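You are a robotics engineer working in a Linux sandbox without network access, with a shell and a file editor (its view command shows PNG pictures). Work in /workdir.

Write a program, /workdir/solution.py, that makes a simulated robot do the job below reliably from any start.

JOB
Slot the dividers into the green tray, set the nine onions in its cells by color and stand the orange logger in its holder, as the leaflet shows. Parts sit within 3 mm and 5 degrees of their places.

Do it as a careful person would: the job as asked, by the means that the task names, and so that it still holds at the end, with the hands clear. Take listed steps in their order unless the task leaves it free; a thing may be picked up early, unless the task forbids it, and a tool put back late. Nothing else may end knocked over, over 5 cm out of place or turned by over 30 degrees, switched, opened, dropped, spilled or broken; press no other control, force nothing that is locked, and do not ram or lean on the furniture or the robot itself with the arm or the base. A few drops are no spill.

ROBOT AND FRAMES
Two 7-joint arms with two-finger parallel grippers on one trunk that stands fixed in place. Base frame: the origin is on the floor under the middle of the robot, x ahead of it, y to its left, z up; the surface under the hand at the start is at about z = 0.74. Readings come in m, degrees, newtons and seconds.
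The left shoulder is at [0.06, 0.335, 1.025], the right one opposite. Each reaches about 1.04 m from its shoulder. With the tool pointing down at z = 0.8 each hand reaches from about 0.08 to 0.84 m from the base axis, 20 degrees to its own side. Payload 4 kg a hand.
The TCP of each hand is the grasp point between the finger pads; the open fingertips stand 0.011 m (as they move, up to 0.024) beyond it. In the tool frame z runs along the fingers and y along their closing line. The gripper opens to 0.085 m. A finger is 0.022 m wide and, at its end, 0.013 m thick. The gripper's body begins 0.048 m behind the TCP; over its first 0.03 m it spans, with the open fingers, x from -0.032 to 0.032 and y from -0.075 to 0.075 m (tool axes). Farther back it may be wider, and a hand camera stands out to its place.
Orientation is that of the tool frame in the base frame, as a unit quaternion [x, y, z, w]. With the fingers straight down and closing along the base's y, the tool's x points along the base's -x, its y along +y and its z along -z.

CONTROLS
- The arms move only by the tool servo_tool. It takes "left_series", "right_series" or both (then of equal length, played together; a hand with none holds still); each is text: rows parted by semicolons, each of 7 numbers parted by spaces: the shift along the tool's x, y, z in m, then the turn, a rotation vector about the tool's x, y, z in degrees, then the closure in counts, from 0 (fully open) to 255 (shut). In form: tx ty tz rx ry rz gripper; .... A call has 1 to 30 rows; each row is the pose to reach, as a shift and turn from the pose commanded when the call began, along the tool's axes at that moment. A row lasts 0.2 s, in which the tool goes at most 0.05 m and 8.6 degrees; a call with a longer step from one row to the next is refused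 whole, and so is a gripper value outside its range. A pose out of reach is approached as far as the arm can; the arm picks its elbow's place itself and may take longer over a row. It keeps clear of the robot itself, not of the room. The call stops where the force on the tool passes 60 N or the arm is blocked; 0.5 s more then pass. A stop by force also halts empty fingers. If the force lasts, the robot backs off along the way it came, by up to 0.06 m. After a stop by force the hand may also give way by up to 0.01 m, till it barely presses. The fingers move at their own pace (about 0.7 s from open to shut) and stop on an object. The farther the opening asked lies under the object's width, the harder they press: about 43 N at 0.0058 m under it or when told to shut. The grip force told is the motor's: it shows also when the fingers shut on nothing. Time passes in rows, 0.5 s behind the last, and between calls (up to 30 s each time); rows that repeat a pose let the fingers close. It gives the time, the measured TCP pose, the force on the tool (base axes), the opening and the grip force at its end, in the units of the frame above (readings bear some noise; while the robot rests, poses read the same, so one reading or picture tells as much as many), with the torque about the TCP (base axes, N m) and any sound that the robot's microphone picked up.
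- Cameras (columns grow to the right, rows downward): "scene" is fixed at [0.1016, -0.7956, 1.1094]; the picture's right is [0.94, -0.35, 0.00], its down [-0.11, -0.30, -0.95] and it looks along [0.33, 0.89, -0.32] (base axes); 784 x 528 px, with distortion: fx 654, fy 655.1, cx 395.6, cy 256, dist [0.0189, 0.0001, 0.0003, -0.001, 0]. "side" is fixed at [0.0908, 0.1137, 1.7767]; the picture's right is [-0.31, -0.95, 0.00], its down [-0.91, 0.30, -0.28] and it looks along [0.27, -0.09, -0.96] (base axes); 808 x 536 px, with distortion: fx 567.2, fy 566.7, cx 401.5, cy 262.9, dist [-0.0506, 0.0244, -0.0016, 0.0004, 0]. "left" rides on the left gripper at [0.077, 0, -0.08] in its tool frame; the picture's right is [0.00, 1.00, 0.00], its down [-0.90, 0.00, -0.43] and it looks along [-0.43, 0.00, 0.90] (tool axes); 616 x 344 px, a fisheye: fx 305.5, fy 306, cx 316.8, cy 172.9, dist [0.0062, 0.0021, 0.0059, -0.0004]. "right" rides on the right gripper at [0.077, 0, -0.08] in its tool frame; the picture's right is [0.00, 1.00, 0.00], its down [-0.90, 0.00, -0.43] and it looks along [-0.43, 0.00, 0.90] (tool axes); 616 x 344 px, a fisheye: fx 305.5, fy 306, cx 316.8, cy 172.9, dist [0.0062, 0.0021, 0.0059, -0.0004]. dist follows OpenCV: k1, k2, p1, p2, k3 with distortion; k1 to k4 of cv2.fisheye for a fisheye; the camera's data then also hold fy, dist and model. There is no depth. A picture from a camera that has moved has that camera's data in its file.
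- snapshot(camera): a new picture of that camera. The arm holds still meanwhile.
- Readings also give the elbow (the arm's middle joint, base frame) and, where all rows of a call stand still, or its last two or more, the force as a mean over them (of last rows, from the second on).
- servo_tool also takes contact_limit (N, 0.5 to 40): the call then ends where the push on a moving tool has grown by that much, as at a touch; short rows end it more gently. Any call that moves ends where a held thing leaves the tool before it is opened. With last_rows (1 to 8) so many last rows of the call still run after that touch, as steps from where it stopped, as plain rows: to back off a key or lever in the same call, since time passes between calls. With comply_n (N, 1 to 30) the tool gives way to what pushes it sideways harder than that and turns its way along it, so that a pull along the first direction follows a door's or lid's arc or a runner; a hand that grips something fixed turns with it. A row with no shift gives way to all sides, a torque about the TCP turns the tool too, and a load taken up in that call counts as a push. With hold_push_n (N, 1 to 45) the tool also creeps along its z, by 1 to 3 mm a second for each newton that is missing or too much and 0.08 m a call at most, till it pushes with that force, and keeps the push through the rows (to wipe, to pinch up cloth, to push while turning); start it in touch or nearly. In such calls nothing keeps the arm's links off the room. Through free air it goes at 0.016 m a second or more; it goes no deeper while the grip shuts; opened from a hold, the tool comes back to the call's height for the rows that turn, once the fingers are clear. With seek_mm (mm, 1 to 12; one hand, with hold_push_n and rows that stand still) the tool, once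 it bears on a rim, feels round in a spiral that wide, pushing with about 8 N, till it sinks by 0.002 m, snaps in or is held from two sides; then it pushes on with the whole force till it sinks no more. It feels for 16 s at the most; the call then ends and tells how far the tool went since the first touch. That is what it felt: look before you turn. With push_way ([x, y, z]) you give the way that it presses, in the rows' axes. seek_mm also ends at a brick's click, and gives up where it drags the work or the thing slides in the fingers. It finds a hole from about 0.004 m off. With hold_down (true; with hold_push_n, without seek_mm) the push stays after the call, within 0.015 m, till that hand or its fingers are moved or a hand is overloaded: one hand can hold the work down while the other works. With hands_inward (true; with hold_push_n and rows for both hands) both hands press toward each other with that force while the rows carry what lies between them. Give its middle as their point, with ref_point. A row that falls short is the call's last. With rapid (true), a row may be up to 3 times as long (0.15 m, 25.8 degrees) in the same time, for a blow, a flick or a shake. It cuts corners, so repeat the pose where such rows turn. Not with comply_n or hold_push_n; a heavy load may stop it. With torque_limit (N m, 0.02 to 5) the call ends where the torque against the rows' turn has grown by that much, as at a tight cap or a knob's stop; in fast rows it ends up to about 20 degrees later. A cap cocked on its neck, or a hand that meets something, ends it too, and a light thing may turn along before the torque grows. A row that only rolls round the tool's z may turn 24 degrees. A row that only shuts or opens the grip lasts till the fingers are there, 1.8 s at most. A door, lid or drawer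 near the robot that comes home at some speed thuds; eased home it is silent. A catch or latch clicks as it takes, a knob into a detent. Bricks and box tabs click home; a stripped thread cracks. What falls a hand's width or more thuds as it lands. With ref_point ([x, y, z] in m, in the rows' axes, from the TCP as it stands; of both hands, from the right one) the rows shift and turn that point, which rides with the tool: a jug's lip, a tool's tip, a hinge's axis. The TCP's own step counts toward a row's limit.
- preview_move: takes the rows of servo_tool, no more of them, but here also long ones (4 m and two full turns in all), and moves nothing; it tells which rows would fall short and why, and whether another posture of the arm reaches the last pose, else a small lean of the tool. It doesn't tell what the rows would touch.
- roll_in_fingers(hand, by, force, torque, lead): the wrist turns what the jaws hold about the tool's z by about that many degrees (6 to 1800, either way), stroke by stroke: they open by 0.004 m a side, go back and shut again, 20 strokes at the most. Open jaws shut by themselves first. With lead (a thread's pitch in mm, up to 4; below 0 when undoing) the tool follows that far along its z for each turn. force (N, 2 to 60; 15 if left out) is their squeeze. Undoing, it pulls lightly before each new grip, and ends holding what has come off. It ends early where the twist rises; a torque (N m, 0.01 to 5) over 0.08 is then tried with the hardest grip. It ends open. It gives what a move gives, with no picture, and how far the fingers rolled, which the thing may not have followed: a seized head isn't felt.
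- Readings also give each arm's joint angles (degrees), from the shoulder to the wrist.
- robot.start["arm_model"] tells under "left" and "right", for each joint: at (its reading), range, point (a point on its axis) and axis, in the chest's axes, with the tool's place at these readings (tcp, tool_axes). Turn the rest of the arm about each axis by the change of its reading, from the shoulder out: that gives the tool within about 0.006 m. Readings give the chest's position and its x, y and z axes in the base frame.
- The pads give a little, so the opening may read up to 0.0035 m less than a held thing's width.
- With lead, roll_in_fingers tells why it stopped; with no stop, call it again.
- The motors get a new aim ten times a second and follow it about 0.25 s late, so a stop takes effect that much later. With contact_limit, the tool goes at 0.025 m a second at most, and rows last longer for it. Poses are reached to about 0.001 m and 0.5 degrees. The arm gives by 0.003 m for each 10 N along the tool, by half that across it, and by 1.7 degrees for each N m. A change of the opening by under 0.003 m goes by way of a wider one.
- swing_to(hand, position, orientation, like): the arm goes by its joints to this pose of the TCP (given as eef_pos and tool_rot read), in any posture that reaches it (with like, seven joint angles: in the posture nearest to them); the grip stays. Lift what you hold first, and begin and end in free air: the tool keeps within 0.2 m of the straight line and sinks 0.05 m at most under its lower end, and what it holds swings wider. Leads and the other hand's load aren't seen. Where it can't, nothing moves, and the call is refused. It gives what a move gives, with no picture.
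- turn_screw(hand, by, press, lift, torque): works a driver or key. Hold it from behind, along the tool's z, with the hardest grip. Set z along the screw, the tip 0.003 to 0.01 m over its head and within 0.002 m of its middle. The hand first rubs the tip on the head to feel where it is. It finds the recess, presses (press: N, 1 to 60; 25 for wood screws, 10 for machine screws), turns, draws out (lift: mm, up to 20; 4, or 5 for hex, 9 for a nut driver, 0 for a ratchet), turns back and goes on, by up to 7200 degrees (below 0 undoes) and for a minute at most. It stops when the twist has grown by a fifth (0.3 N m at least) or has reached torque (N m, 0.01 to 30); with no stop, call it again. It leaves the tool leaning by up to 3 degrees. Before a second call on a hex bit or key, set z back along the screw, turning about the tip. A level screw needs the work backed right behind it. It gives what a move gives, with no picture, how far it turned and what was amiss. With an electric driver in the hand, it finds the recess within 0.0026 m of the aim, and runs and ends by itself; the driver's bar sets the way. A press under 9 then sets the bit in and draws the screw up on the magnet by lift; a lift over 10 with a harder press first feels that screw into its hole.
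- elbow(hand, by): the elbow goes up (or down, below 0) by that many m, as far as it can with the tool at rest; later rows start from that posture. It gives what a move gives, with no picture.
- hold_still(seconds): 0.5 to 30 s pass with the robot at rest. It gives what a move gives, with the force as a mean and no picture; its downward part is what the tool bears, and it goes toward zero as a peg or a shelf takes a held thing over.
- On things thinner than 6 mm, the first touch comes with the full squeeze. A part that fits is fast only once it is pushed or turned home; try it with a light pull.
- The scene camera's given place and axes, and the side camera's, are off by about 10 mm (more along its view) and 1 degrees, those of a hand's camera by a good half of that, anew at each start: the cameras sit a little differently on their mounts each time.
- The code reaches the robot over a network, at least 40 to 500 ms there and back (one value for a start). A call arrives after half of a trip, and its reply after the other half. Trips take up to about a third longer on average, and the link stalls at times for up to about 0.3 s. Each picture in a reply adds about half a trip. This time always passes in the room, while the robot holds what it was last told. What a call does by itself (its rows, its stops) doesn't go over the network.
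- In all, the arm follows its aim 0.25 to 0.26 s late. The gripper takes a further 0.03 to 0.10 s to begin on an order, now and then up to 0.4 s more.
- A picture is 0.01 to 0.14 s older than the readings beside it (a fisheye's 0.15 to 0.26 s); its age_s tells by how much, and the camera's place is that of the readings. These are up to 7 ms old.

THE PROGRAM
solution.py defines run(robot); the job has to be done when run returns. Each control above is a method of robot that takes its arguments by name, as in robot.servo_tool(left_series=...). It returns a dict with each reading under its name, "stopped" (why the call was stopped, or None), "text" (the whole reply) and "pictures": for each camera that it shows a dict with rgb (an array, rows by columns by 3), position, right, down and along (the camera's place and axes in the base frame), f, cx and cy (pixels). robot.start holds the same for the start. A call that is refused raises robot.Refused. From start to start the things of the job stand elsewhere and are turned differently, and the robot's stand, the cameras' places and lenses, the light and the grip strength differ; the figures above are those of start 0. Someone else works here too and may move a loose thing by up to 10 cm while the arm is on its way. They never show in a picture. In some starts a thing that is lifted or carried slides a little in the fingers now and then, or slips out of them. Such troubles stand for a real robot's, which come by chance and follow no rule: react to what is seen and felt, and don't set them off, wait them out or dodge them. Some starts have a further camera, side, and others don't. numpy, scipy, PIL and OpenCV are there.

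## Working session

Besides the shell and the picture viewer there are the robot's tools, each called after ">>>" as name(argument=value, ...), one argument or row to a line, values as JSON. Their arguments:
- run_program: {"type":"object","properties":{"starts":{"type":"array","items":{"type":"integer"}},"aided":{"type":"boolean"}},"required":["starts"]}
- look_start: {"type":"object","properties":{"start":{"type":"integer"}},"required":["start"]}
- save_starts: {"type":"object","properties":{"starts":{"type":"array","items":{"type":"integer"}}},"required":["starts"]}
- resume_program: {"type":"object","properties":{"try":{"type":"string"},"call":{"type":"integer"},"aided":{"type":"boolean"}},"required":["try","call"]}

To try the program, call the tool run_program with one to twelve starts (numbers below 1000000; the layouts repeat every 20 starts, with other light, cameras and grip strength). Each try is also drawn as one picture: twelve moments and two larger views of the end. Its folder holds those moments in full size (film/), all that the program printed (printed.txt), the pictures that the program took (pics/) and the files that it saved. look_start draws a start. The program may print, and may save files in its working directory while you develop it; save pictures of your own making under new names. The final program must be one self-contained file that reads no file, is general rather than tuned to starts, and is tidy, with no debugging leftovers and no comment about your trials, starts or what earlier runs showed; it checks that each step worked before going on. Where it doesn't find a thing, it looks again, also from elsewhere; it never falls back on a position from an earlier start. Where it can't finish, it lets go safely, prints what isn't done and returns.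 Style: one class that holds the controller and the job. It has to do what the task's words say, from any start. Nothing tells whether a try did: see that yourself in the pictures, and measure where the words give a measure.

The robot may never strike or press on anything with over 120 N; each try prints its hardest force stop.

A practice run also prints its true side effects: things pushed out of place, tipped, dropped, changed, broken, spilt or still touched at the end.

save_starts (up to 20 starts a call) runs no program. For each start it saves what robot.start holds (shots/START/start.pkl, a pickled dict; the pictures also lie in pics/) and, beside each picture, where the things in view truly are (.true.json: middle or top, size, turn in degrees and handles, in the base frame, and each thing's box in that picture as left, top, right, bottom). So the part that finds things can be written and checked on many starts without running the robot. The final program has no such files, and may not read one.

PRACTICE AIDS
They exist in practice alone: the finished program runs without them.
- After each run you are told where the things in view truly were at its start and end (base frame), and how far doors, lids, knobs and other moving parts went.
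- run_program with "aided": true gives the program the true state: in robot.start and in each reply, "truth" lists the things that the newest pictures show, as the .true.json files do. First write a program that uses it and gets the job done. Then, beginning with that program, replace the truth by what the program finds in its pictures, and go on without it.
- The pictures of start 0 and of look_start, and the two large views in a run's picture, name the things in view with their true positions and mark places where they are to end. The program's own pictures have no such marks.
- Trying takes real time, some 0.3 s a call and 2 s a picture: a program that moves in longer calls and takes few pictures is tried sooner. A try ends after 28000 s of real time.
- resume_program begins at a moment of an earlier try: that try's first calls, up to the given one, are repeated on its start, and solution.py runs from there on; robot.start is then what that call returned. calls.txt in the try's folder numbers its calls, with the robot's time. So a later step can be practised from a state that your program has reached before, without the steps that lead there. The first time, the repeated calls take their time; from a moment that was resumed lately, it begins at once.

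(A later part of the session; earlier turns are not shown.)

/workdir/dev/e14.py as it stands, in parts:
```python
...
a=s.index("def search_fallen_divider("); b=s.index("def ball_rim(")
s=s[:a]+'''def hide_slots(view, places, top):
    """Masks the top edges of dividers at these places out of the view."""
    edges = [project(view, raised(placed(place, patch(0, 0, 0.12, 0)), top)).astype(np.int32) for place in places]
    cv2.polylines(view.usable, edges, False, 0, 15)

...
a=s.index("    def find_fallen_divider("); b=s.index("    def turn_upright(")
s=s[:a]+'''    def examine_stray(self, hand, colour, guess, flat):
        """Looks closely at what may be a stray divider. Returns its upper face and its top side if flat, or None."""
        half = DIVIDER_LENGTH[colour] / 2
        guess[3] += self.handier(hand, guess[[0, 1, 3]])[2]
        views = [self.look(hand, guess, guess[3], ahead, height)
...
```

View /workdir/runs/040_start1336/film.png

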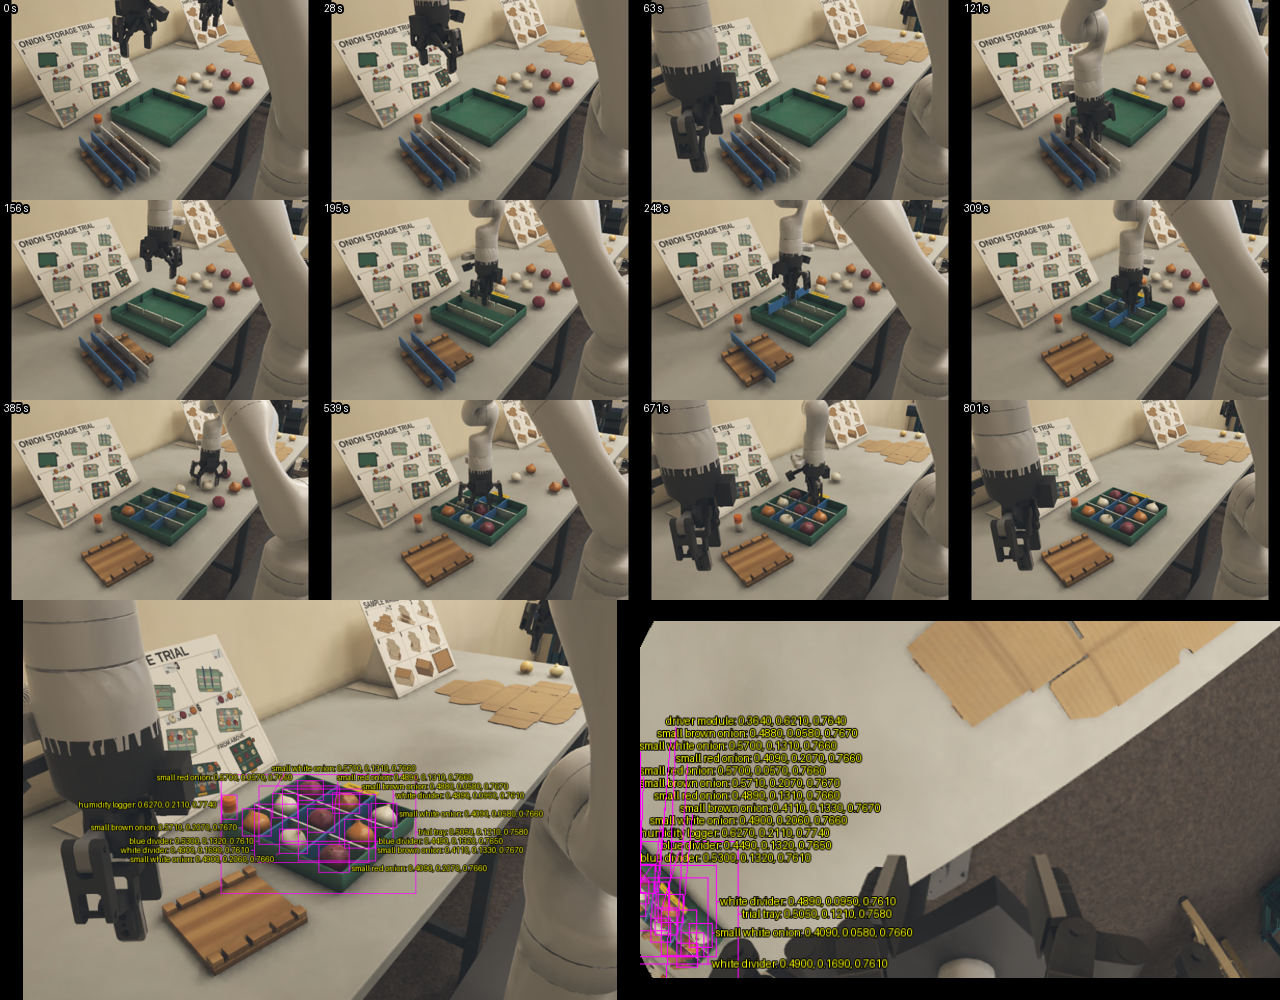

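```bash
cd /workdir/dev; sed -n '420,$p' src/e_job.py; grep -n "def divider_miss" -A42 job.py; cd ..; sed -n 140,200p runs/040_start1336/calls.txt | cut -c1-40 | paste - - - -; ls runs/040_start1336/pics | grep png | tr '\n' ' '
```

```text
        """The next move for the thing: to the seat if one grip will do, else to a free spot on the table."""
        picks = {key: pick for key, pick in self.stances(thing).items() if pick.hand in hands}
        places = self.stances(seat)
        moves = self.direct_moves(picks, places) if thing.level == TABLE and thing.lying is None else []
        if all(move.cost > STOPOVER_COST for move in moves):
            moves += self.stopovers(thing, picks, places)
        if not moves:
            raise RuntimeError('the %s is out of reach' % thing.name)
        return cheapest(moves)

    def take(self, guess, seat):
        """Looks closely at a thing and picks it up. Returns the move begun, or None if the thing isn't there."""
        self.forget(guess.spot)
        pick = self.plan(guess, seat).pick
        self.set_gap(pick.hand, 0.085)
        for ahead, height in ((0.05, CARRY), (0.0, LOOK), (0.06, OVERLOOK)):
            self.note(self.look(pick.hand, guess.spot, pick.pose[3], ahead, height))
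            thing = self.occupant(guess)
            if thing:
                break
        if thing is None or thing.name != guess.name:
            return None
        move = self.plan(thing, seat, [pick.hand])
        self.grasp(pick.hand, move.pick.pose, thing.name, thing.grip, 2 * thing.radius, self.slack(thing))
        self.lift(pick.hand)
        return move

    def set_down(self, move, target, yaw):
        """Lowers the held thing to where the target is and lets go. Returns False if something was in the way."""
        hand, tilt = move.pick.hand, move.place.pose[4] - move.pick.pose[4]
        if not self.lower(hand, self.holding_at(hand, target.grip, yaw, tilt)):
            return False
        self.forget(move.pick.thing.spot)
        self.things.append(target)
        self.release(hand, self.slack(target))
        return True

    def bring(self, name, local):
        """Clears the seat and sets a thing of this name in it."""
        for _ in range(10):
            seat = self.seat(name, local)
            move = self.take(self.occupant(seat) or self.choose(name, local), seat)
            if move is None:
                continue
            hand, target, yaw = move.pick.hand, move.place.thing, move.place.pose[3]
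            if target is not seat:
                spare, self.spare = self.spare, self.spare[distance(self.spare, target.spot) > 0.06]
                if not self.set_down(move, target, yaw):
                    raise RuntimeError('the %s could not be set down on the table' % target.name)
                self.spare = spare
                continue
            turn = yaw - self.tray[2]
            for nudge in NUDGES:
                self.find_tray(hand, turn)
                if self.set_down(move, self.seat(name, local + nudge), self.tray[2] + turn):
                    return
            raise RuntimeError('the %s would not go into its place' % name)
        raise RuntimeError('no %s could be brought to its place' % name)

    def inspect_seat(self, name, local, tolerance):
        """Whether a thing of this name sits in the seat, within the tolerance."""
        stances = self.stances(self.seat(name, local))
        if not stances:
            raise RuntimeError('the place of the %s is out of reach' % name)
        stance = cheapest(stances.values())
        expected = self.occupant(self.seat(name, local))
        for ahead in (0.03, 0.07, -0.01) if expected else (0.03,):
            view = self.find_tray(stance.hand, stance.pose[3] - self.tray[2], local, ahead)
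            seat = self.seat(name, local)
            self.forget(seat.spot)
            self.note(view)
            thing = self.occupant(seat)
            if thing:
                return thing.name == name and distance(thing.spot, seat.spot) < tolerance
        return False

    def fill_seat(self, name, local, onion_tolerance):
        tolerance = LOGGER_TOLERANCE if name == 'logger' else onion_tolerance
        if not self.inspect_seat(name, local, tolerance):
            self.bring(name, local)
            if not self.inspect_seat(name, local, tolerance):
                raise RuntimeError('the %s is off its place' % name)

    # The job

    def spots_on_table(self):
        """Spots that lie amid the things on the table, and so are on it too."""
        corners = grid([-1, 1], [-1, 1]).reshape(-1, 2)
        known = np.concatenate([[thing.spot for thing in self.things], placed(self.tray, corners * TRAY_HALF),
                                placed(self.rack, corners * RACK_HALF),
                                placed(self.leaflet, corners * [LEAFLET_HALF_WIDTH, 0])])
        spots = grid(*(np.arange(low, high, 0.03) for low, high in zip(known.min(0), known.max(0)))).reshape(-1, 2)
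        return spots[(raised(spots, 1) @ ConvexHull(known).equations.T).max(1) < -0.01]

    def find_things(self, views):
        """Surveys the table, sets up both cameras and notes where everything is."""
        for hand in HANDS:
            self.untwist(hand)
        for x in (0.47, 0.53, 0.40):
            views = views + self.survey('right', x) + self.survey('left', x)
            self.leaflet = search_leaflet(views)
            if self.leaflet is not None:
                break
        else:
            raise RuntimeError('the leaflet was not found')
        self.tray = self.search(search_tray, 'tray', views, TABLE_MIDDLE)
        closer = self.calibrate('right') + self.calibrate('left')
        for view in views + closer:
            aim(view, self.mount[view.hand])
        self.leaflet = fit_leaflet(views, self.leaflet)
        for view in views:
            hide_leaflet(view, self.leaflet)
        self.rack = self.search(search_rack, 'rack', views, self.tray)
        for view in views + closer:
            self.note(view)
        self.find_loose('logger')
        self.spare = self.spots_on_table()

    def persist(self, step, *arguments):
        """Tries a step afresh till it goes through. Returns None then, or else its last fault."""
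        for _ in range(TRIES):
            try:
                self.let_go()
                return step(*arguments)
            except (RuntimeError, ValueError, self.robot.Refused) as error:
                fault = error
                print('A step failed: %s.' % fault)
        return fault

    def run(self):
        fault = self.persist(self.find_things, [self.view(hand, self.state['pictures'][hand]) for hand in HANDS])
        for slot in SLOTS:
            fault = fault or self.persist(self.fill_slot, *slot)
        if fault:
            print('Not done: the dividers are not all in, and the onions and the logger are not set; %s.' % fault)
        else:
            for tolerance in ONION_TOLERANCES:
                faults = [self.persist(self.fill_seat, *seat, tolerance) for seat in SEATS]
            for (name, (x, y)), fault in zip(SEATS, faults):
                if fault:
                    print('Not done: the %s at %.0f, %.0f mm in the tray; %s.' % (name, 1000 * x, 1000 * y, fault))
        fault = self.persist(self.park)
        if fault:
            print('Not done: the hands are not clear; %s.' % fault)


def run(robot):
    Job(robot).run()
470:def divider_miss(view, slot, colour):
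471-    """How far a divider's ends are off the height of the rim, seen from aside; infinite if it is not in the slot."""
472-    far_edge = -0.002 * np.sign(relative(slot, view.eye[:2])[1])
473-    lifts, misses = np.arange(-0.02, 0.036, 0.0004), []
474-    for end in (-0.075, 0.075):
475-        edge, top = (raised(placed(slot, patch(end, y, 0.015, 0)), RIM) for y in (far_edge, 0))
476-        blueness = sample(view.rgb, project(view, edge + lifts[:, None, None] * UP))[..., 2].mean(1)
477-        lift = lifts[gaussian_filter1d(blueness, 3, order=1).argmin()]
478-        present = any(share(view, colour, top + (lift - depth) * UP) > 0.5 for depth in (0, 0.012))
479-        misses.append(abs(lift) if present else np.inf)
480-    return max(misses)
481-
482-
483-def hide_slots(view, places, top):
484-    """Masks the top edges of dividers at these places out of the view."""
485-    edges = [project(view, raised(placed(place, patch(0, 0, 0.12, 0)), top)).astype(np.int32) for place in places]
486-    cv2.polylines(view.usable, edges, False, 0, 15)
487-
488-
489-def search_stray_divider(views, colour, flat, middle, yaws, levels):
490-    """The pose of the upper face of what looks like a divider lying flat, or else standing on its edge, or None."""
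491-    half, found = DIVIDER_LENGTH[colour] / 2, []
492-    for level in levels:
493-        if flat:
494-            height, face = level + DIVIDER_THICKNESS, patch(0, 0, half - 0.008, 0.009)
495-            pattern = [(colour, height, face, 0.5), ('edge', height, face, -0.5),
496-                       ('edge', height, border(half, DIVIDER_HEIGHT / 2, 0), 0.5)]
497-        else:
498-            height = level + DIVIDER_HEIGHT
499-            pattern = [(colour + ' ridge', height, patch(0, 0, half, 0), 1.0)]
500-            pattern += [(colour + ' ridge', height, patch(end * (half + 0.01), 0, 0.008, 0), -0.2) for end in (-1, 1)]
501-        place, score = match(views, pattern, yaws, middle, (0.3, 0.3), 0.002)
502-        found.append((score, np.r_[place[:2], height, place[2], 0]))
503-    score, pose = max(found, key=lambda option: option[0])
504-    return pose if score > 0.6 else None
505-
506-
507-def on_face(pose, half_length, half_width, points):
508-    """Points on the upper face of a divider, given as parts of its half length and half width."""
509-    return pose[:3] + points * [half_length, half_width] @ tool_axes(*pose[3:5])[:, :2].T
510-
511-
512-def fit_stray_divider(views, guess, colour, width):
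140 287.9 s servo_tool	141 290.7 s servo_tool	142 291.9 s servo_tool	143 293.9 s servo_tool
144 295.9 s servo_tool	145 299.1 s servo_tool	146 299.2 s snapshot	147 301.5 s servo_tool
148 303.3 s servo_tool	149 309.3 s servo_tool	150 312.2 s servo_tool	151 313.4 s servo_tool
152 315.4 s servo_tool	153 317.0 s servo_tool	154 319.0 s servo_tool	155 322.6 s servo_tool
156 322.7 s snapshot	157 324.6 s servo_tool	158 324.7 s snapshot	159 327.6 s servo_tool
160 327.6 s snapshot	161 330.1 s servo_tool	162 332.9 s servo_tool	163 333.0 s snapshot
164 335.6 s servo_tool	165 337.0 s servo_tool	166 338.8 s servo_tool	167 341.6 s servo_tool
168 343.0 s servo_tool	169 345.0 s servo_tool	170 347.0 s servo_tool	171 350.6 s servo_tool
172 350.7 s snapshot	173 353.2 s servo_tool	174 354.8 s servo_tool	175 360.4 s servo_tool
176 361.7 s servo_tool	177 363.6 s servo_tool	178 365.7 s servo_tool	179 367.2 s servo_tool
180 367.3 s snapshot	181 370.4 s servo_tool	182 370.5 s snapshot	183 373.7 s servo_tool
184 376.7 s servo_tool	185 376.8 s snapshot	186 379.3 s servo_tool	187 380.7 s servo_tool
188 382.5 s servo_tool	189 385.3 s servo_tool	190 387.0 s servo_tool	191 389.0 s servo_tool
192 391.0 s servo_tool	193 394.6 s servo_tool	194 394.7 s snapshot	195 396.8 s servo_tool
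196 398.4 s servo_tool	197 403.9 s servo_tool	198 405.1 s servo_tool	199 407.1 s servo_tool
200 409.1 s servo_tool			
000_left.png 000_right.png 000_scene.png 000_side.png 005_right.png 008_right.png 010_right.png 014_left.png 017_left.png 019_left.png 025_right.png 027_right.png 030_right.png 032_right.png 036_left.png 039_left.png 041_left.png 044_left.png 048_left.png 050_left.png 054_left.png 056_left.png 068_left.png 080_left.png 082_left.png 086_left.png 088_left.png 092_left.png 094_left.png 105_left.png 117_left.png 119_left.png 122_left.png 124_left.png 128_left.png 130_left.png 140_left.png 152_left.png 154_left.png 157_left.png 159_left.png 163_left.png 165_left.png 175_left.png 186_left.png 188_left.png 191_left.png 194_left.png 204_left.png 213_left.png 215_left.png 218_left.png 228_left.png 237_left.png 239_left.png 243_right.png 253_right.png 262_right.png 265_left.png 268_left.png 278_left.png 286_left.png 289_left.png 292_left.png 301_left.png 310_left.png 312_left.png 316_right.png 326_right.png 334_right.png 336_right.png 340_right.png 349_right.png 358_right.png 360_right.png 363_right.png 372_right.png 381_right.png 383_right.png 386_right.png 395_right.png 404_right.png 407_left.png 410_left.png 419_left.png 428_left.png 430_left.png 432_left.png 434_left.png 436_left.png 438_left.png 440_left.png 442_left.png 444_left.png 447_left.png 449_left.png 
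```

```bash
cd /workdir; python3 -c "
from PIL import Image
ims=[Image.open('runs/040_start1336/pics/%s_left.png'%n).convert('RGB') for n in ('152','154','186','188','191','215')]
W=Image.new('RGB',(616*2*1,344*3))
for k,i in enumerate(ims): W.paste(i,(616*(k%2),344*(k//2)))
W=W.resize((int(W.width*1.3),int(W.height*1.3)),Image.LANCZOS); W.save('view/a.png')"; cat dev/ld.py; cat dev/mk.sh; cat dev/tr.py
```

```text
"""load views from a run folder"""
from job import *
import re,json,glob,os,pickle
from mont import montage
np.set_printoptions(precision=4,suppress=True,linewidth=200)
def nums(s): return np.array([float(x) for x in re.findall(r'-?\d+\.?\d*(?:e-?\d+)?',s)])
def loadpic(p):
    d=json.load(open(p[:-4]+'.json')); d['rgb']=cv2.imread(p)[...,::-1].copy(); return d
M0=np.array([[0,-.9,-.43],[1,0,0],[0,-.43,.9]]); M0=Rotation.from_matrix(M0).as_matrix()
def views(run):
    """dict call number -> lazy view maker"""
    d='/workdir/runs/'+run; lines=open(d+'/trace.txt').read().splitlines()
    pics=sorted(p for p in glob.glob(d+'/pics/*.png') if not os.path.basename(p).startswith('000')); pics.sort(key=lambda p:int(os.path.basename(p).split('_')[0]))
    last={}; out={}; mounts={}; k=0; cal=None
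    for i,l in enumerate(lines):
        s=l.strip()
        m=re.match(r'#(\d+) ([lr])( \w+)? t\d+ \[(.*?)\].* gap (\S+)',s)
        if m: last[m[2]]=(nums(m[4]),float(m[5]))
        m=re.match(r'> calibrate\((\w+)',s)
        if m: cal=m[1]
        if cal and s.startswith('= fit_tray([view, view, view') and 'None' not in s:
            mounts[cal]=nums(s)[-6:]; cal=None
        m=re.match(r'#(\d+) snap (\w+)',s)
        if m:
            assert pics[k].endswith(m[2]+'.png'),(pics[k],s)
            nxt=[x.strip() for x in lines[i+1:i+4] if x.strip().startswith('=')]
            out[int(m[1])]=(m[2],pics[k],last[m[2][0]],nxt[0] if nxt and lines[i+1].strip().startswith('=') else ''); k+=1
    starts={h:loadpic(d+'/pics/000_%s.png'%h)['rgb'] for h in HANDS}
    def get(n,aug=lambda x:x):
        h,p,(tcp,gap),_=out[n]; pic=loadpic(p); pic['rgb']=aug(pic['rgb']); F=Rotation.from_matrix(np.c_[pic['right'],pic['down'],pic['along']]).as_matrix()
        mount=mounts.get(h,np.r_[(np.array(pic['position'])-tcp)@F,0,0,0])
        v=make_view(pic,tcp,F@M0.T,gap,mount,np.percentile(aug(starts[h]),75,(0,1))); v.raw=pic['rgb']; v.hand=h; v.path=p; v.mount=mount; return v
    return out,get
def truth(n):
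    T=[]
    for c in ['scene','left','right','side']:
        try: ts=json.load(open(f'/workdir/shots/{n%20}/pics/000_{c}.true.json'))['things']
        except: continue
        for t in ts:
            if not any(u['name']==t['name'] and u['centre']==t['centre'] for u in T): T.append(t)
    return T
def bgr(v): return v.raw[...,::-1].copy()
def mark(im,v,pts,col=(0,0,255),r=1,s=1):
    for p in project(v,np.reshape(pts,(-1,3))): cv2.circle(im,tuple(int(round(x)) for x in (p+.5)*s-.5),r,col,-1)
cd /workdir/dev; cat src/[a-e]_*.py > job.py
if [ "$1" = final ]; then cp job.py ../solution.py; else cat job.py src/trace.py $1 src/harness.py > ../solution.py; fi
python3 -m py_compile ../solution.py
from ev import *
L=load(sys.argv[1]); prev=None
for i,(n,k,r) in enumerate(L):
    if n!='snapshot' or isinstance(r,str): continue
    if int(sys.argv[2])<=i<=int(sys.argv[3]):
        print(i,k['camera'][0],' '.join('%s(%d,%d,%d)'%(t['name'].split()[1][:3],*np.round(np.array(t['centre'])*1e3)) for t in r['truth'] if re.search(sys.argv[4] if len(sys.argv)>4 else 'onion|tray|logger',t['name'])))
```

View /workdir/view/a.png

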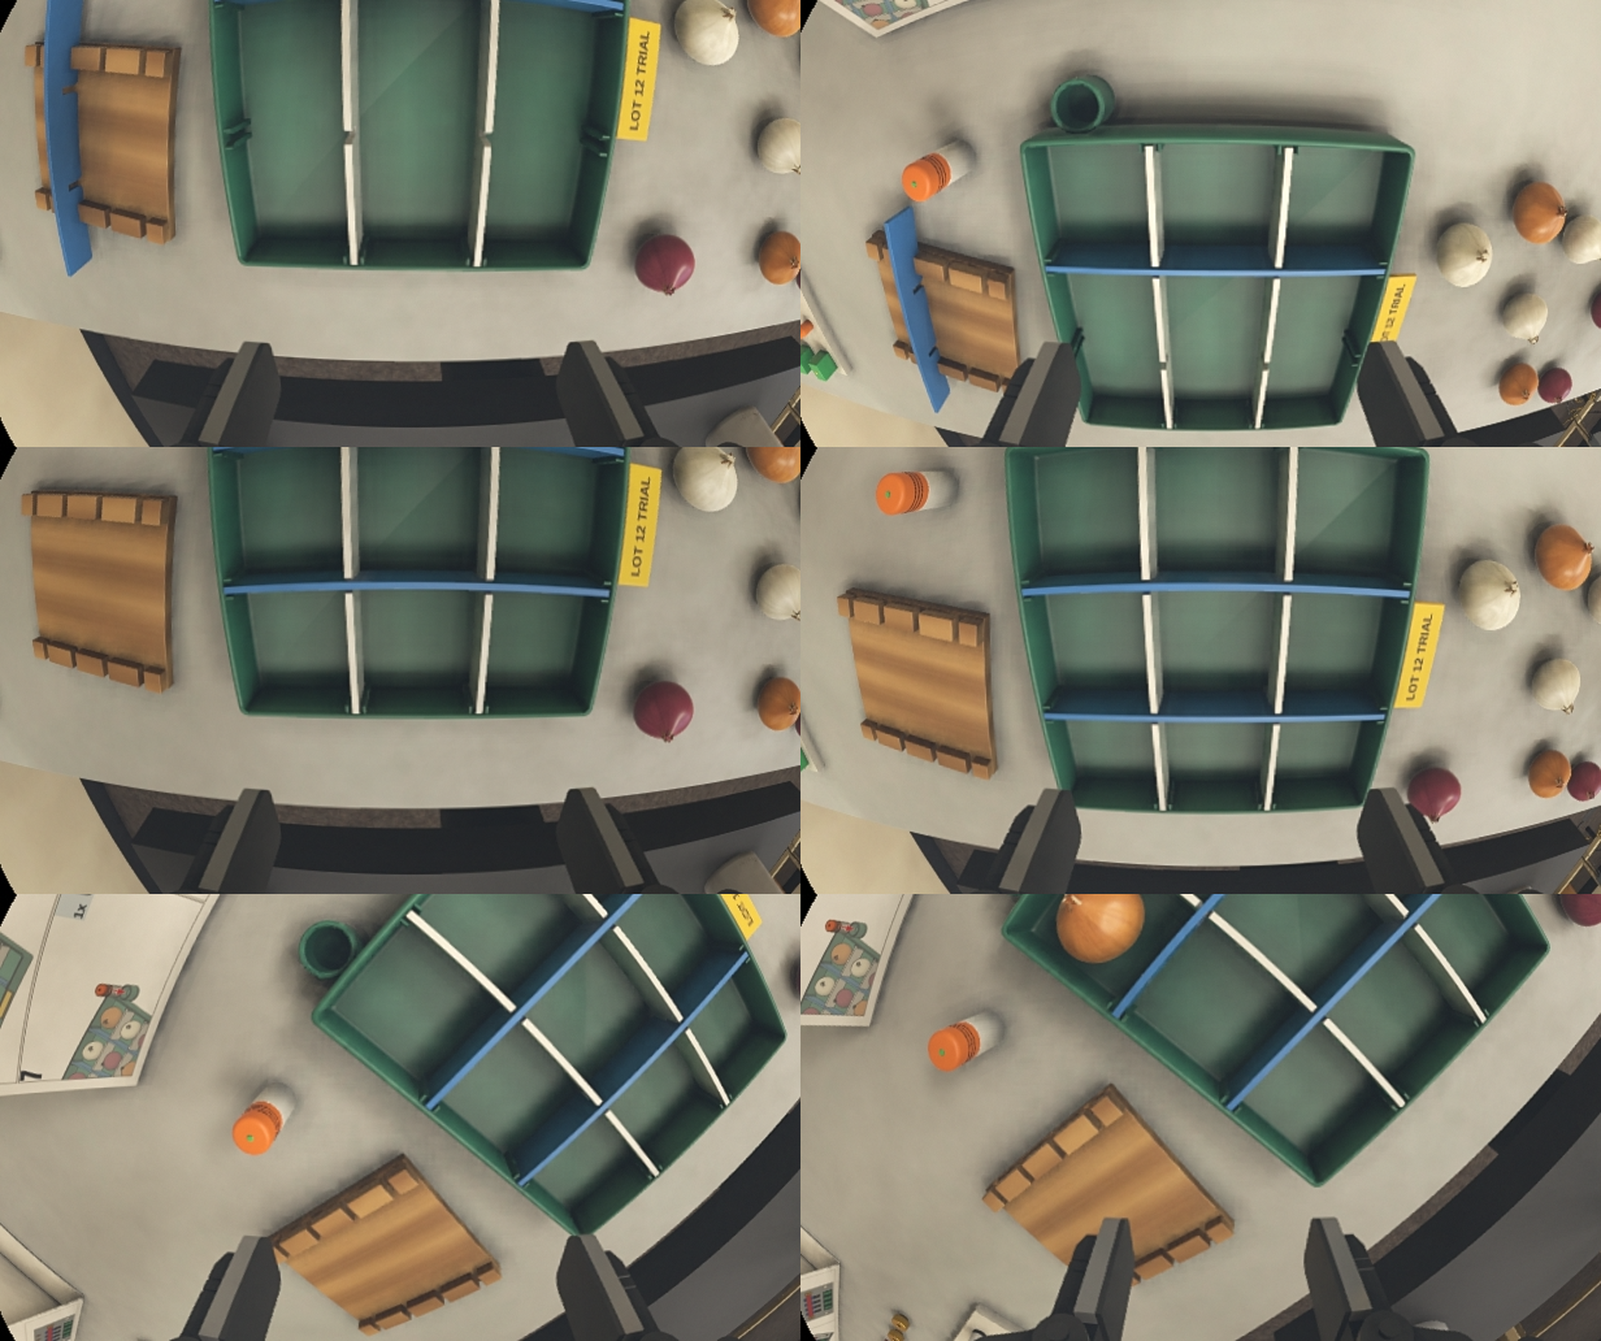

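```bash
cd /workdir; python3 -c "
from PIL import Image,ImageDraw
import glob
ns='312_left 336_right 360_right 383_right 404_right 430_left 436_left 440_left 442_left 444_left 447_left 449_left'.split()
ims=[Image.open('runs/040_start1336/pics/%s.png'%n).convert('RGB') for n in ns]
W=Image.new('RGB',(616*3,344*4))
for k,i in enumerate(ims):
    ImageDraw.Draw(i).text((10,10),ns[k],fill='red'); W.paste(i,(616*(k%3),344*(k//3)))
W.save('view/a.png')"; sed -n '200,$p' runs/040_start1336/calls.txt | awk '{printf "%s:%s%s ", $1,$2,($4=="snapshot"?"S":"")}'
```

```text
200:409.1 201:410.8 202:410.8S 203:414.1 204:414.2S 205:416.1 206:419.5 207:422.1 208:422.2S 209:424.7 210:426.1 211:427.9 212:430.7 213:432.1 214:434.1 215:436.1 216:440.0 217:440.1S 218:442.6 219:444.2 220:449.9 221:451.1 222:453.1 223:455.1 224:456.7 225:456.8S 226:462.3 227:465.8 228:465.8S 229:468.7 230:470.9 231:471.0S 232:473.2 233:474.6 234:476.4 235:479.2 236:480.6 237:482.6 238:484.6 239:487.6 240:487.7S 241:490.2 242:491.8 243:497.4 244:498.6 245:500.6 246:502.6 247:504.2 248:504.3S 249:507.3 250:507.4S 251:510.6 252:513.0 253:513.1S 254:514.9 255:516.3 256:518.1 257:520.9 258:522.3 259:524.3 260:526.3 261:529.3 262:529.4S 263:531.5 264:533.1 265:538.7 266:539.7 267:541.7 268:543.7 269:545.3 270:545.4S 271:548.7 272:548.8S 273:551.7 274:555.1 275:557.7 276:557.8S 277:559.8 278:561.2 279:563.0 280:565.9 281:567.6 282:569.6 283:571.6 284:575.6 285:575.7S 286:577.8 287:579.4 288:585.2 289:586.4 290:588.4 291:590.4 292:592.0 293:592.1S 294:595.3 295:595.4S 296:598.1 297:601.2 298:601.3S 299:603.2 300:604.6 301:606.4 302:609.2 303:610.6 304:612.6 305:614.6 306:618.4 307:618.5S 308:621.0 309:622.6 310:628.4 311:629.6 312:631.6 313:633.6 314:635.2 315:635.3S 316:639.1 317:639.2S 318:642.2 319:644.6 320:644.7S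 321:646.5 322:647.9 323:649.7 324:652.5 325:653.9 326:655.9 327:657.9 328:661.1 329:661.2S 330:663.3 331:664.9 332:670.5 333:671.7 334:673.7 335:675.7 336:677.3 337:677.4S 338:680.3 339:680.4S 340:682.9 341:685.3 342:685.3S 343:687.2 344:688.6 345:690.4 346:693.2 347:694.6 348:696.6 349:698.6 350:701.8 351:701.9S 352:703.9 353:705.5 354:711.0 355:712.2 356:714.2 357:716.2 358:717.9 359:717.9S 360:722.8 361:726.0 362:726.1S 363:729.1 364:730.9 365:731.0S 366:733.3 367:734.7 368:736.3 369:739.1 370:740.5 371:742.5 372:744.3 373:747.1 374:747.2S 375:750.2 376:751.6 377:757.4 378:758.6 379:760.6 380:762.2 381:763.8 382:763.9S 383:766.9 384:767.0S 385:769.8 386:769.9S 387:772.8 388:772.9S 389:776.0 390:776.1S 391:779.1 392:779.2S 393:782.4 394:782.5S 395:786.5 396:786.7S 397:789.4 398:789.5S 399:792.5 400:792.6S 401:796.2 402:796.2S 403:800.7 
```

View /workdir/view/a.png

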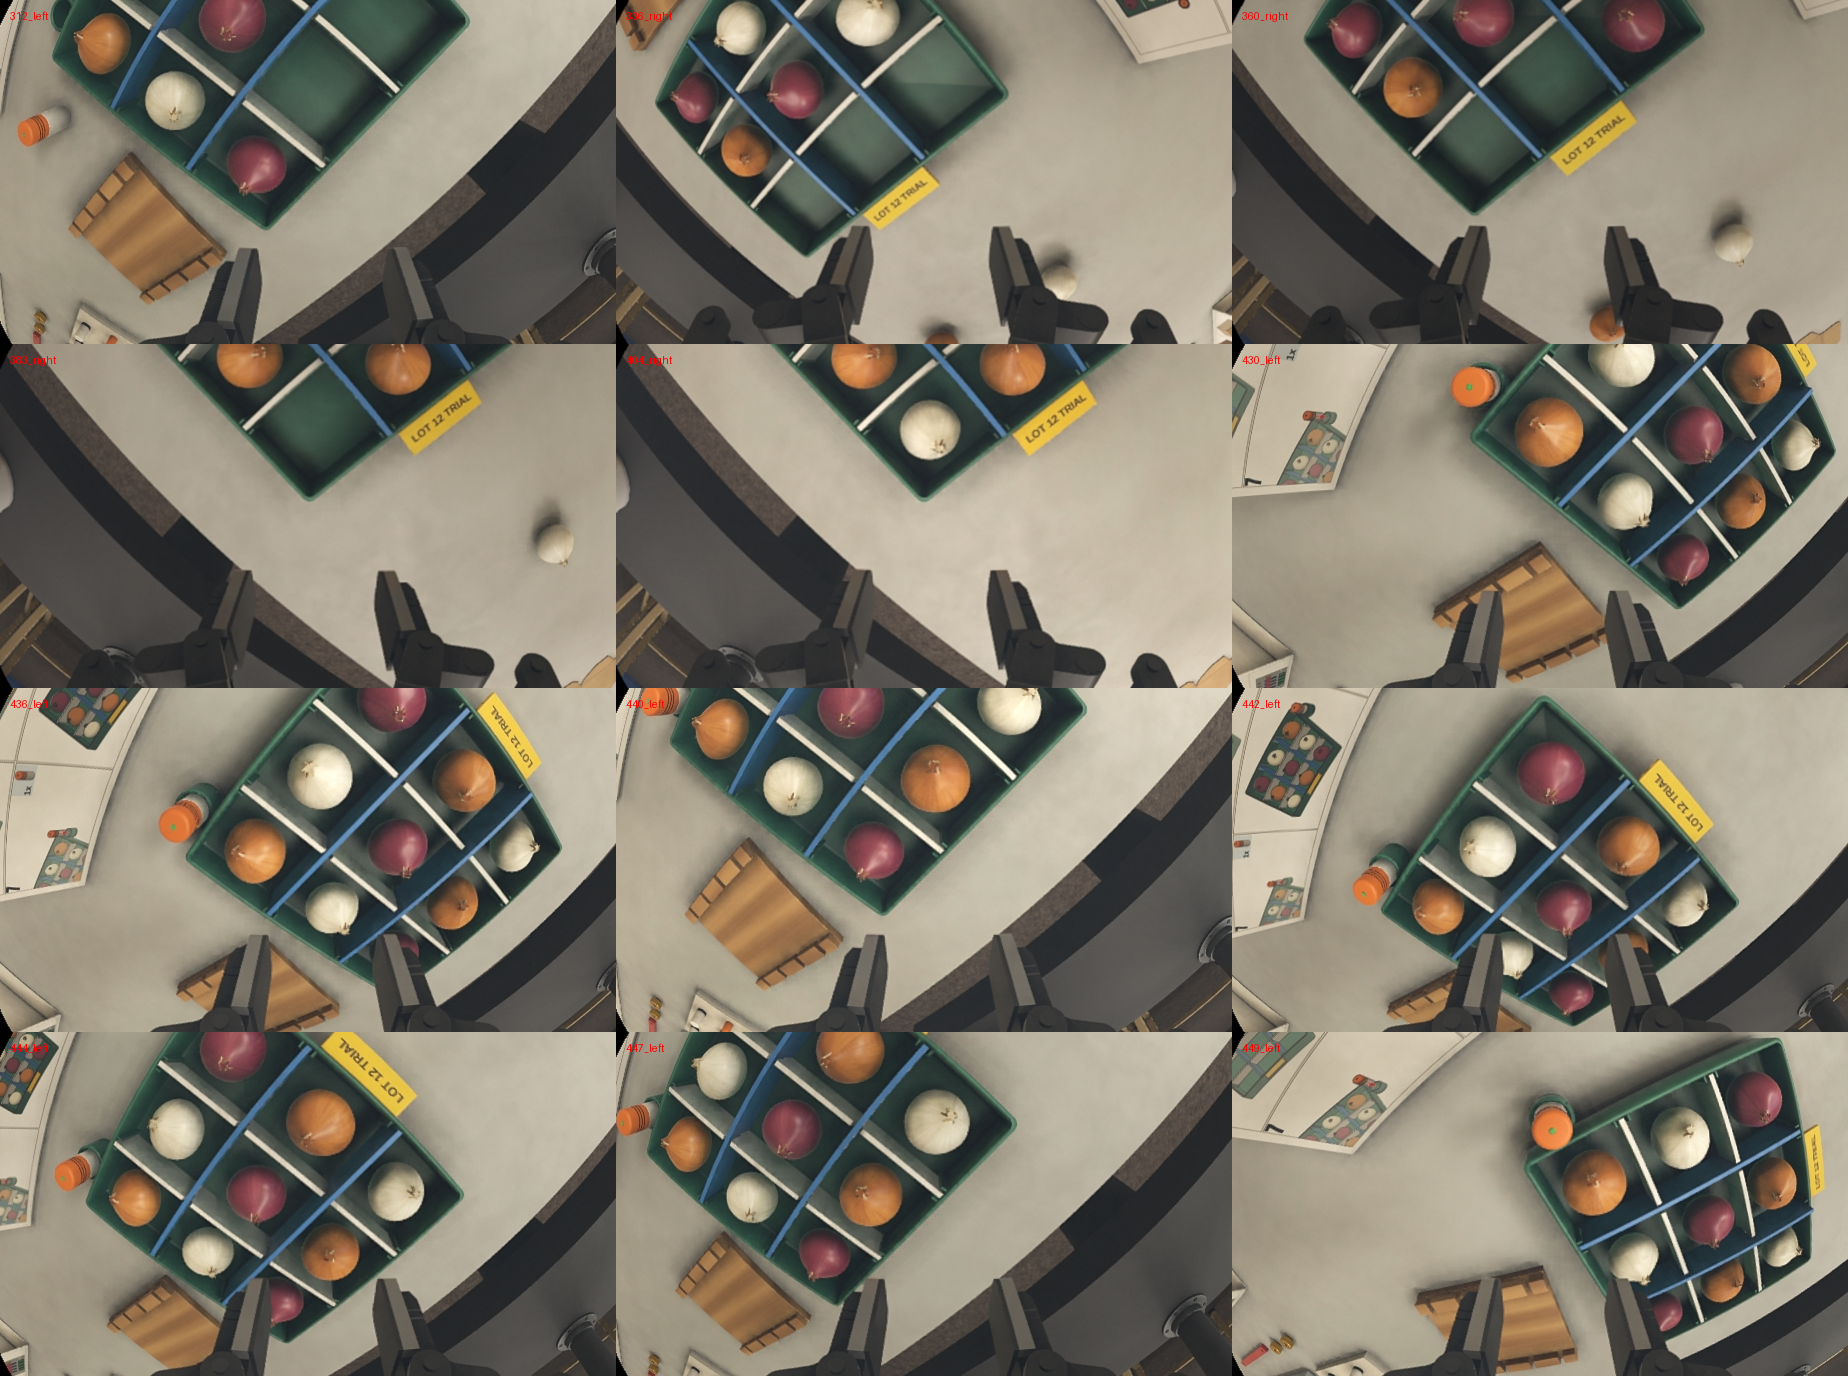

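```bash
cd /workdir; cat > solution.py <<'E'
def run(robot):
    s=robot.start
    print({k:v for k,v in s.items() if 'force' in k or 'gap' in k or 'eef' in k})
    for cam in ('scene','side'):
        try: r=robot.snapshot(camera=cam)
        except Exception as e: continue
        for t in r['truth']:
            if 'divider' in t['name']: print(cam,{k:v for k,v in t.items() if k not in ('box','size','handles')})
E
```

```text
(no output)
```

>>> resume_program(
  try="040_start1336",
  call=315,
  aided=true,
)

```text
start 1336: the program ran to its end; ended at 635 s after 2 calls; force stops 0; side effects: none; picture: runs/041_start1336/film.png
truly, at the start (base frame, m): trial tray middle [0.504, 0.124, 0.758], turned -1.0 degrees; white divider middle [0.452, 0.355, 0.766], turned -13.0 degrees; blue divider middle [0.468, 0.425, 0.766], turned -13.0 degrees; white divider middle [0.444, 0.32, 0.766], turned -13.0 degrees; blue divider middle [0.46, 0.39, 0.766], turned -13.0 degrees; humidity logger middle [0.598, 0.311, 0.769], turned -174.0 degrees; small white onion middle [0.461, -0.154, 0.761], turned -177.0 degrees; small brown onion middle [0.528, -0.319, 0.762], turned -88.0 degrees; small red onion middle [0.36, -0.053, 0.761], turned 141.0 degrees; small brown onion middle [0.565, -0.118, 0.762], turned 4.0 degrees; small red onion middle [0.336, -0.285, 0.761], turned 92.0 degrees; small white onion middle [0.539, -0.197, 0.761], turned -124.0 degrees; small red onion middle [0.449, -0.31, 0.761], turned 51.0 degrees; small white onion middle [0.529, -0.051, 0.761], turned 1.0 degrees; small brown onion middle [0.36, -0.202, 0.762], turned 50.0 degrees; wooden comb stand middle [0.456, 0.373, 0.75], turned -103.0 degrees
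truly, at the end (base frame, m): trial tray middle [0.505, 0.12, 0.758], turned 0.0 degrees; white divider middle [0.489, 0.095, 0.761], turned 0.0 degrees; blue divider middle [0.528, 0.131, 0.779], turned -89.0 degrees; white divider middle [0.489, 0.169, 0.761], turned 0.0 degrees; blue divider middle [0.449, 0.131, 0.761], turned -90.0 degrees; humidity logger middle [0.598, 0.311, 0.769], turned -174.0 degrees; small white onion middle [0.487, 0.207, 0.766], turned -177.0 degrees; small brown onion middle [0.407, 0.135, 0.767], turned -40.0 degrees; small red onion middle [0.488, 0.133, 0.766], turned 143.0 degrees; small brown onion middle [0.569, 0.208, 0.767], turned -5.0 degrees; small red onion middle [0.568, 0.06, 0.766], turned 130.0 degrees; small white onion middle [0.539, -0.197, 0.761], turned -124.0 degrees; small red onion middle [0.411, 0.207, 0.766], turned 100.0 degrees; small white onion middle [0.57, 0.132, 0.766], turned -8.0 degrees; small brown onion middle [0.36, -0.202, 0.762], turned 50.0 degrees; driver module middle [0.364, 0.621, 0.764], turned -90.0 degrees
truly, parts that move: brown mailer left inner wall turns from 90 (shut) to 0 (open) degrees: 0 at the start, 0 to 0 on the way, 0 at the end
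{'left_eef_pos': [0.3476, 0.5636, 0.9746], 'left_wrist_force': [-0.1, -0.7, 0.4], 'left_finger_gap': 0.0503, 'left_gripper_force': 0.1, 'right_eef_pos': [0.5362, 0.0221, 0.9072], 'right_wrist_force': [-0.2, -0.5, 0.0], 'right_finger_gap': 0.051, 'right_gripper_force': 0.0}
scene {'name': 'white divider', 'centre': [0.489, 0.095, 0.761], 'yaw': 0.0, 'tilt': 0, 'foot_top_z': [0.745, 0.777]}
scene {'name': 'blue divider', 'centre': [0.528, 0.131, 0.779], 'yaw': -89.0, 'tilt': 7, 'foot_top_z': [0.751, 0.807]}
scene {'name': 'white divider', 'centre': [0.489, 0.169, 0.761], 'yaw': 0.0, 'tilt': 0, 'foot_top_z': [0.745, 0.777]}
scene {'name': 'blue divider', 'centre': [0.449, 0.131, 0.761], 'yaw': -90.0, 'tilt': 0, 'foot_top_z': [0.745, 0.777]}
side {'name': 'white divider', 'centre': [0.489, 0.095, 0.761], 'yaw': 0.0, 'tilt': 0, 'foot_top_z': [0.745, 0.777]}
side {'name': 'blue divider', 'centre': [0.528, 0.131, 0.779], 'yaw': -89.0, 'tilt': 7, 'foot_top_z': [0.751, 0.807]}
side {'name': 'white divider', 'centre': [0.489, 0.169, 0.761], 'yaw': 0.0, 'tilt': 0, 'foot_top_z': [0.745, 0.777]}
side {'name': 'blue divider', 'centre': [0.449, 0.131, 0.761], 'yaw': -90.0, 'tilt': 0, 'foot_top_z': [0.745, 0.777]}
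```

```bash
cd /workdir; grep -n "def counts" -A4 dev/job.py; cat > solution.py <<'E'
import numpy as np
from scipy.spatial.transform import Rotation
def show(r,robot,tag):
    R=Rotation.from_quat(r['right_tool_rot']).as_matrix()
    t=robot.snapshot(camera='side')['truth']
    print(tag,r['right_eef_pos'],'y-axis',R[:,1].round(3),'z',R[:,2].round(3),r['right_wrist_force'],r['right_moment'],r['right_finger_gap'],[(x['name'][:9],x['centre'],x.get('tilt')) for x in t if 'tray' in x['name'] or (x['name'].startswith('blue') and x['centre'][0]>0.5) or ('red' in x['name'] and x['centre'][0]>0.55)])
def run(robot):
    show(robot.start,robot,'start')
    r=robot.hold_still(seconds=0.5); show(r,robot,'still')
E
```

```text
741:def counts(gap):
742-    return int(round(np.clip(255 * (1 - gap / 0.085), 0, 255)))
743-
744-
745-class Job:
```

>>> resume_program(
  try="040_start1336",
  call=310,
  aided=true,
)

```text
start 1336: the program ran to its end; ended at 629 s after 3 calls; force stops 0; side effects: trial cross0 is still touched; trial red1 is still touched; picture: runs/042_start1336/film.png
truly, at the start (base frame, m): trial tray middle [0.504, 0.124, 0.758], turned -1.0 degrees; white divider middle [0.452, 0.355, 0.766], turned -13.0 degrees; blue divider middle [0.468, 0.425, 0.766], turned -13.0 degrees; white divider middle [0.444, 0.32, 0.766], turned -13.0 degrees; blue divider middle [0.46, 0.39, 0.766], turned -13.0 degrees; humidity logger middle [0.598, 0.311, 0.769], turned -174.0 degrees; small white onion middle [0.461, -0.154, 0.761], turned -177.0 degrees; small brown onion middle [0.528, -0.319, 0.762], turned -88.0 degrees; small red onion middle [0.36, -0.053, 0.761], turned 141.0 degrees; small brown onion middle [0.565, -0.118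, 0.762], turned 4.0 degrees; small red onion middle [0.336, -0.285, 0.761], turned 92.0 degrees; small white onion middle [0.539, -0.197, 0.761], turned -124.0 degrees; small red onion middle [0.449, -0.31, 0.761], turned 51.0 degrees; small white onion middle [0.529, -0.051, 0.761], turned 1.0 degrees; small brown onion middle [0.36, -0.202, 0.762], turned 50.0 degrees; wooden comb stand middle [0.456, 0.373, 0.75], turned -103.0 degrees
truly, at the end (base frame, m): trial tray middle [0.505, 0.12, 0.758], turned 0.0 degrees; white divider middle [0.489, 0.095, 0.761], turned 0.0 degrees; blue divider middle [0.528, 0.131, 0.779], turned -89.0 degrees; white divider middle [0.489, 0.169, 0.761], turned 0.0 degrees; blue divider middle [0.449, 0.131, 0.761], turned -90.0 degrees; humidity logger middle [0.598, 0.311, 0.769], turned -174.0 degrees; small white onion middle [0.487, 0.207, 0.766], turned -177.0 degrees; small brown onion middle [0.407, 0.135, 0.767], turned -40.0 degrees; small red onion middle [0.488, 0.133, 0.766], turned 143.0 degrees; small brown onion middle [0.569, 0.208, 0.767], turned -5.0 degrees; small red onion middle [0.568, 0.06, 0.767], turned 131.0 degrees; small white onion middle [0.539, -0.197, 0.761], turned -124.0 degrees; small red onion middle [0.411, 0.207, 0.766], turned 100.0 degrees; small white onion middle [0.57, 0.132, 0.766], turned -8.0 degrees; small brown onion middle [0.36, -0.202, 0.762], turned 50.0 degrees; driver module middle [0.364, 0.621, 0.764], turned -90.0 degrees
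truly, parts that move: brown mailer left inner wall turns from 90 (shut) to 0 (open) degrees: 0 at the start, 0 to 0 on the way, 0 at the end
start [0.5674, 0.0586, 0.7768] y-axis [ 0.757 -0.654 -0.003] z [-0.003  0.001 -1.   ] [-0.3, 0.0, 1.6] [0.08, 0.04, 0.04] 0.0455 [('trial tra', [0.505, 0.12, 0.758], 0), ('blue divi', [0.528, 0.131, 0.779], 7), ('small red', [0.568, 0.06, 0.767], 0)]
still [0.5674, 0.0587, 0.7768] y-axis [ 0.757 -0.654 -0.001] z [-0.002 -0.001 -1.   ] [-0.9, -0.3, 1.4] [0.0, 0.05, 0.04] 0.0455 [('trial tra', [0.505, 0.12, 0.758], 0), ('blue divi', [0.528, 0.131, 0.779], 7), ('small red', [0.568, 0.06, 0.767], 0)]
```

>>> resume_program(
  try="040_start1336",
  call=311,
  aided=true,
)

```text
start 1336: the program ran to its end; ended at 630 s after 3 calls; force stops 0; side effects: none; picture: runs/043_start1336/film.png
truly, at the start (base frame, m): trial tray middle [0.504, 0.124, 0.758], turned -1.0 degrees; white divider middle [0.452, 0.355, 0.766], turned -13.0 degrees; blue divider middle [0.468, 0.425, 0.766], turned -13.0 degrees; white divider middle [0.444, 0.32, 0.766], turned -13.0 degrees; blue divider middle [0.46, 0.39, 0.766], turned -13.0 degrees; humidity logger middle [0.598, 0.311, 0.769], turned -174.0 degrees; small white onion middle [0.461, -0.154, 0.761], turned -177.0 degrees; small brown onion middle [0.528, -0.319, 0.762], turned -88.0 degrees; small red onion middle [0.36, -0.053, 0.761], turned 141.0 degrees; small brown onion middle [0.565, -0.118, 0.762], turned 4.0 degrees; small red onion middle [0.336, -0.285, 0.761], turned 92.0 degrees; small white onion middle [0.539, -0.197, 0.761], turned -124.0 degrees; small red onion middle [0.449, -0.31, 0.761], turned 51.0 degrees; small white onion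 middle [0.529, -0.051, 0.761], turned 1.0 degrees; small brown onion middle [0.36, -0.202, 0.762], turned 50.0 degrees; wooden comb stand middle [0.456, 0.373, 0.75], turned -103.0 degrees
truly, at the end (base frame, m): trial tray middle [0.505, 0.12, 0.758], turned 0.0 degrees; white divider middle [0.489, 0.095, 0.761], turned 0.0 degrees; blue divider middle [0.528, 0.131, 0.779], turned -89.0 degrees; white divider middle [0.489, 0.169, 0.761], turned 0.0 degrees; blue divider middle [0.449, 0.131, 0.761], turned -90.0 degrees; humidity logger middle [0.598, 0.311, 0.769], turned -174.0 degrees; small white onion middle [0.487, 0.207, 0.766], turned -177.0 degrees; small brown onion middle [0.407, 0.135, 0.767], turned -40.0 degrees; small red onion middle [0.488, 0.133, 0.766], turned 143.0 degrees; small brown onion middle [0.569, 0.208, 0.767], turned -5.0 degrees; small red onion middle [0.568, 0.06, 0.766], turned 130.0 degrees; small white onion middle [0.539, -0.197, 0.761], turned -124.0 degrees; small red onion middle [0.411, 0.207, 0.766], turned 100.0 degrees; small white onion middle [0.57, 0.132, 0.766], turned -8.0 degrees; small brown onion middle [0.36, -0.202, 0.762], turned 50.0 degrees; driver module middle [0.364, 0.621, 0.764], turned -90.0 degrees
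start [0.5674, 0.0588, 0.7768] y-axis [ 0.757 -0.654 -0.001] z [-0.002 -0.001 -1.   ] [0.6, -0.5, 0.7] [0.04, -0.01, 0.0] 0.051 [('trial tra', [0.505, 0.12, 0.758], 0), ('blue divi', [0.528, 0.131, 0.779], 7), ('small red', [0.568, 0.06, 0.766], 0)]
still [0.5674, 0.0588, 0.7768] y-axis [ 0.757 -0.654 -0.001] z [-0.002 -0.001 -1.   ] [-1.2, -0.1, 0.5] [0.02, 0.01, 0.0] 0.051 [('trial tra', [0.505, 0.12, 0.758], 0), ('blue divi', [0.528, 0.131, 0.779], 7), ('small red', [0.568, 0.06, 0.766], 0)]
```

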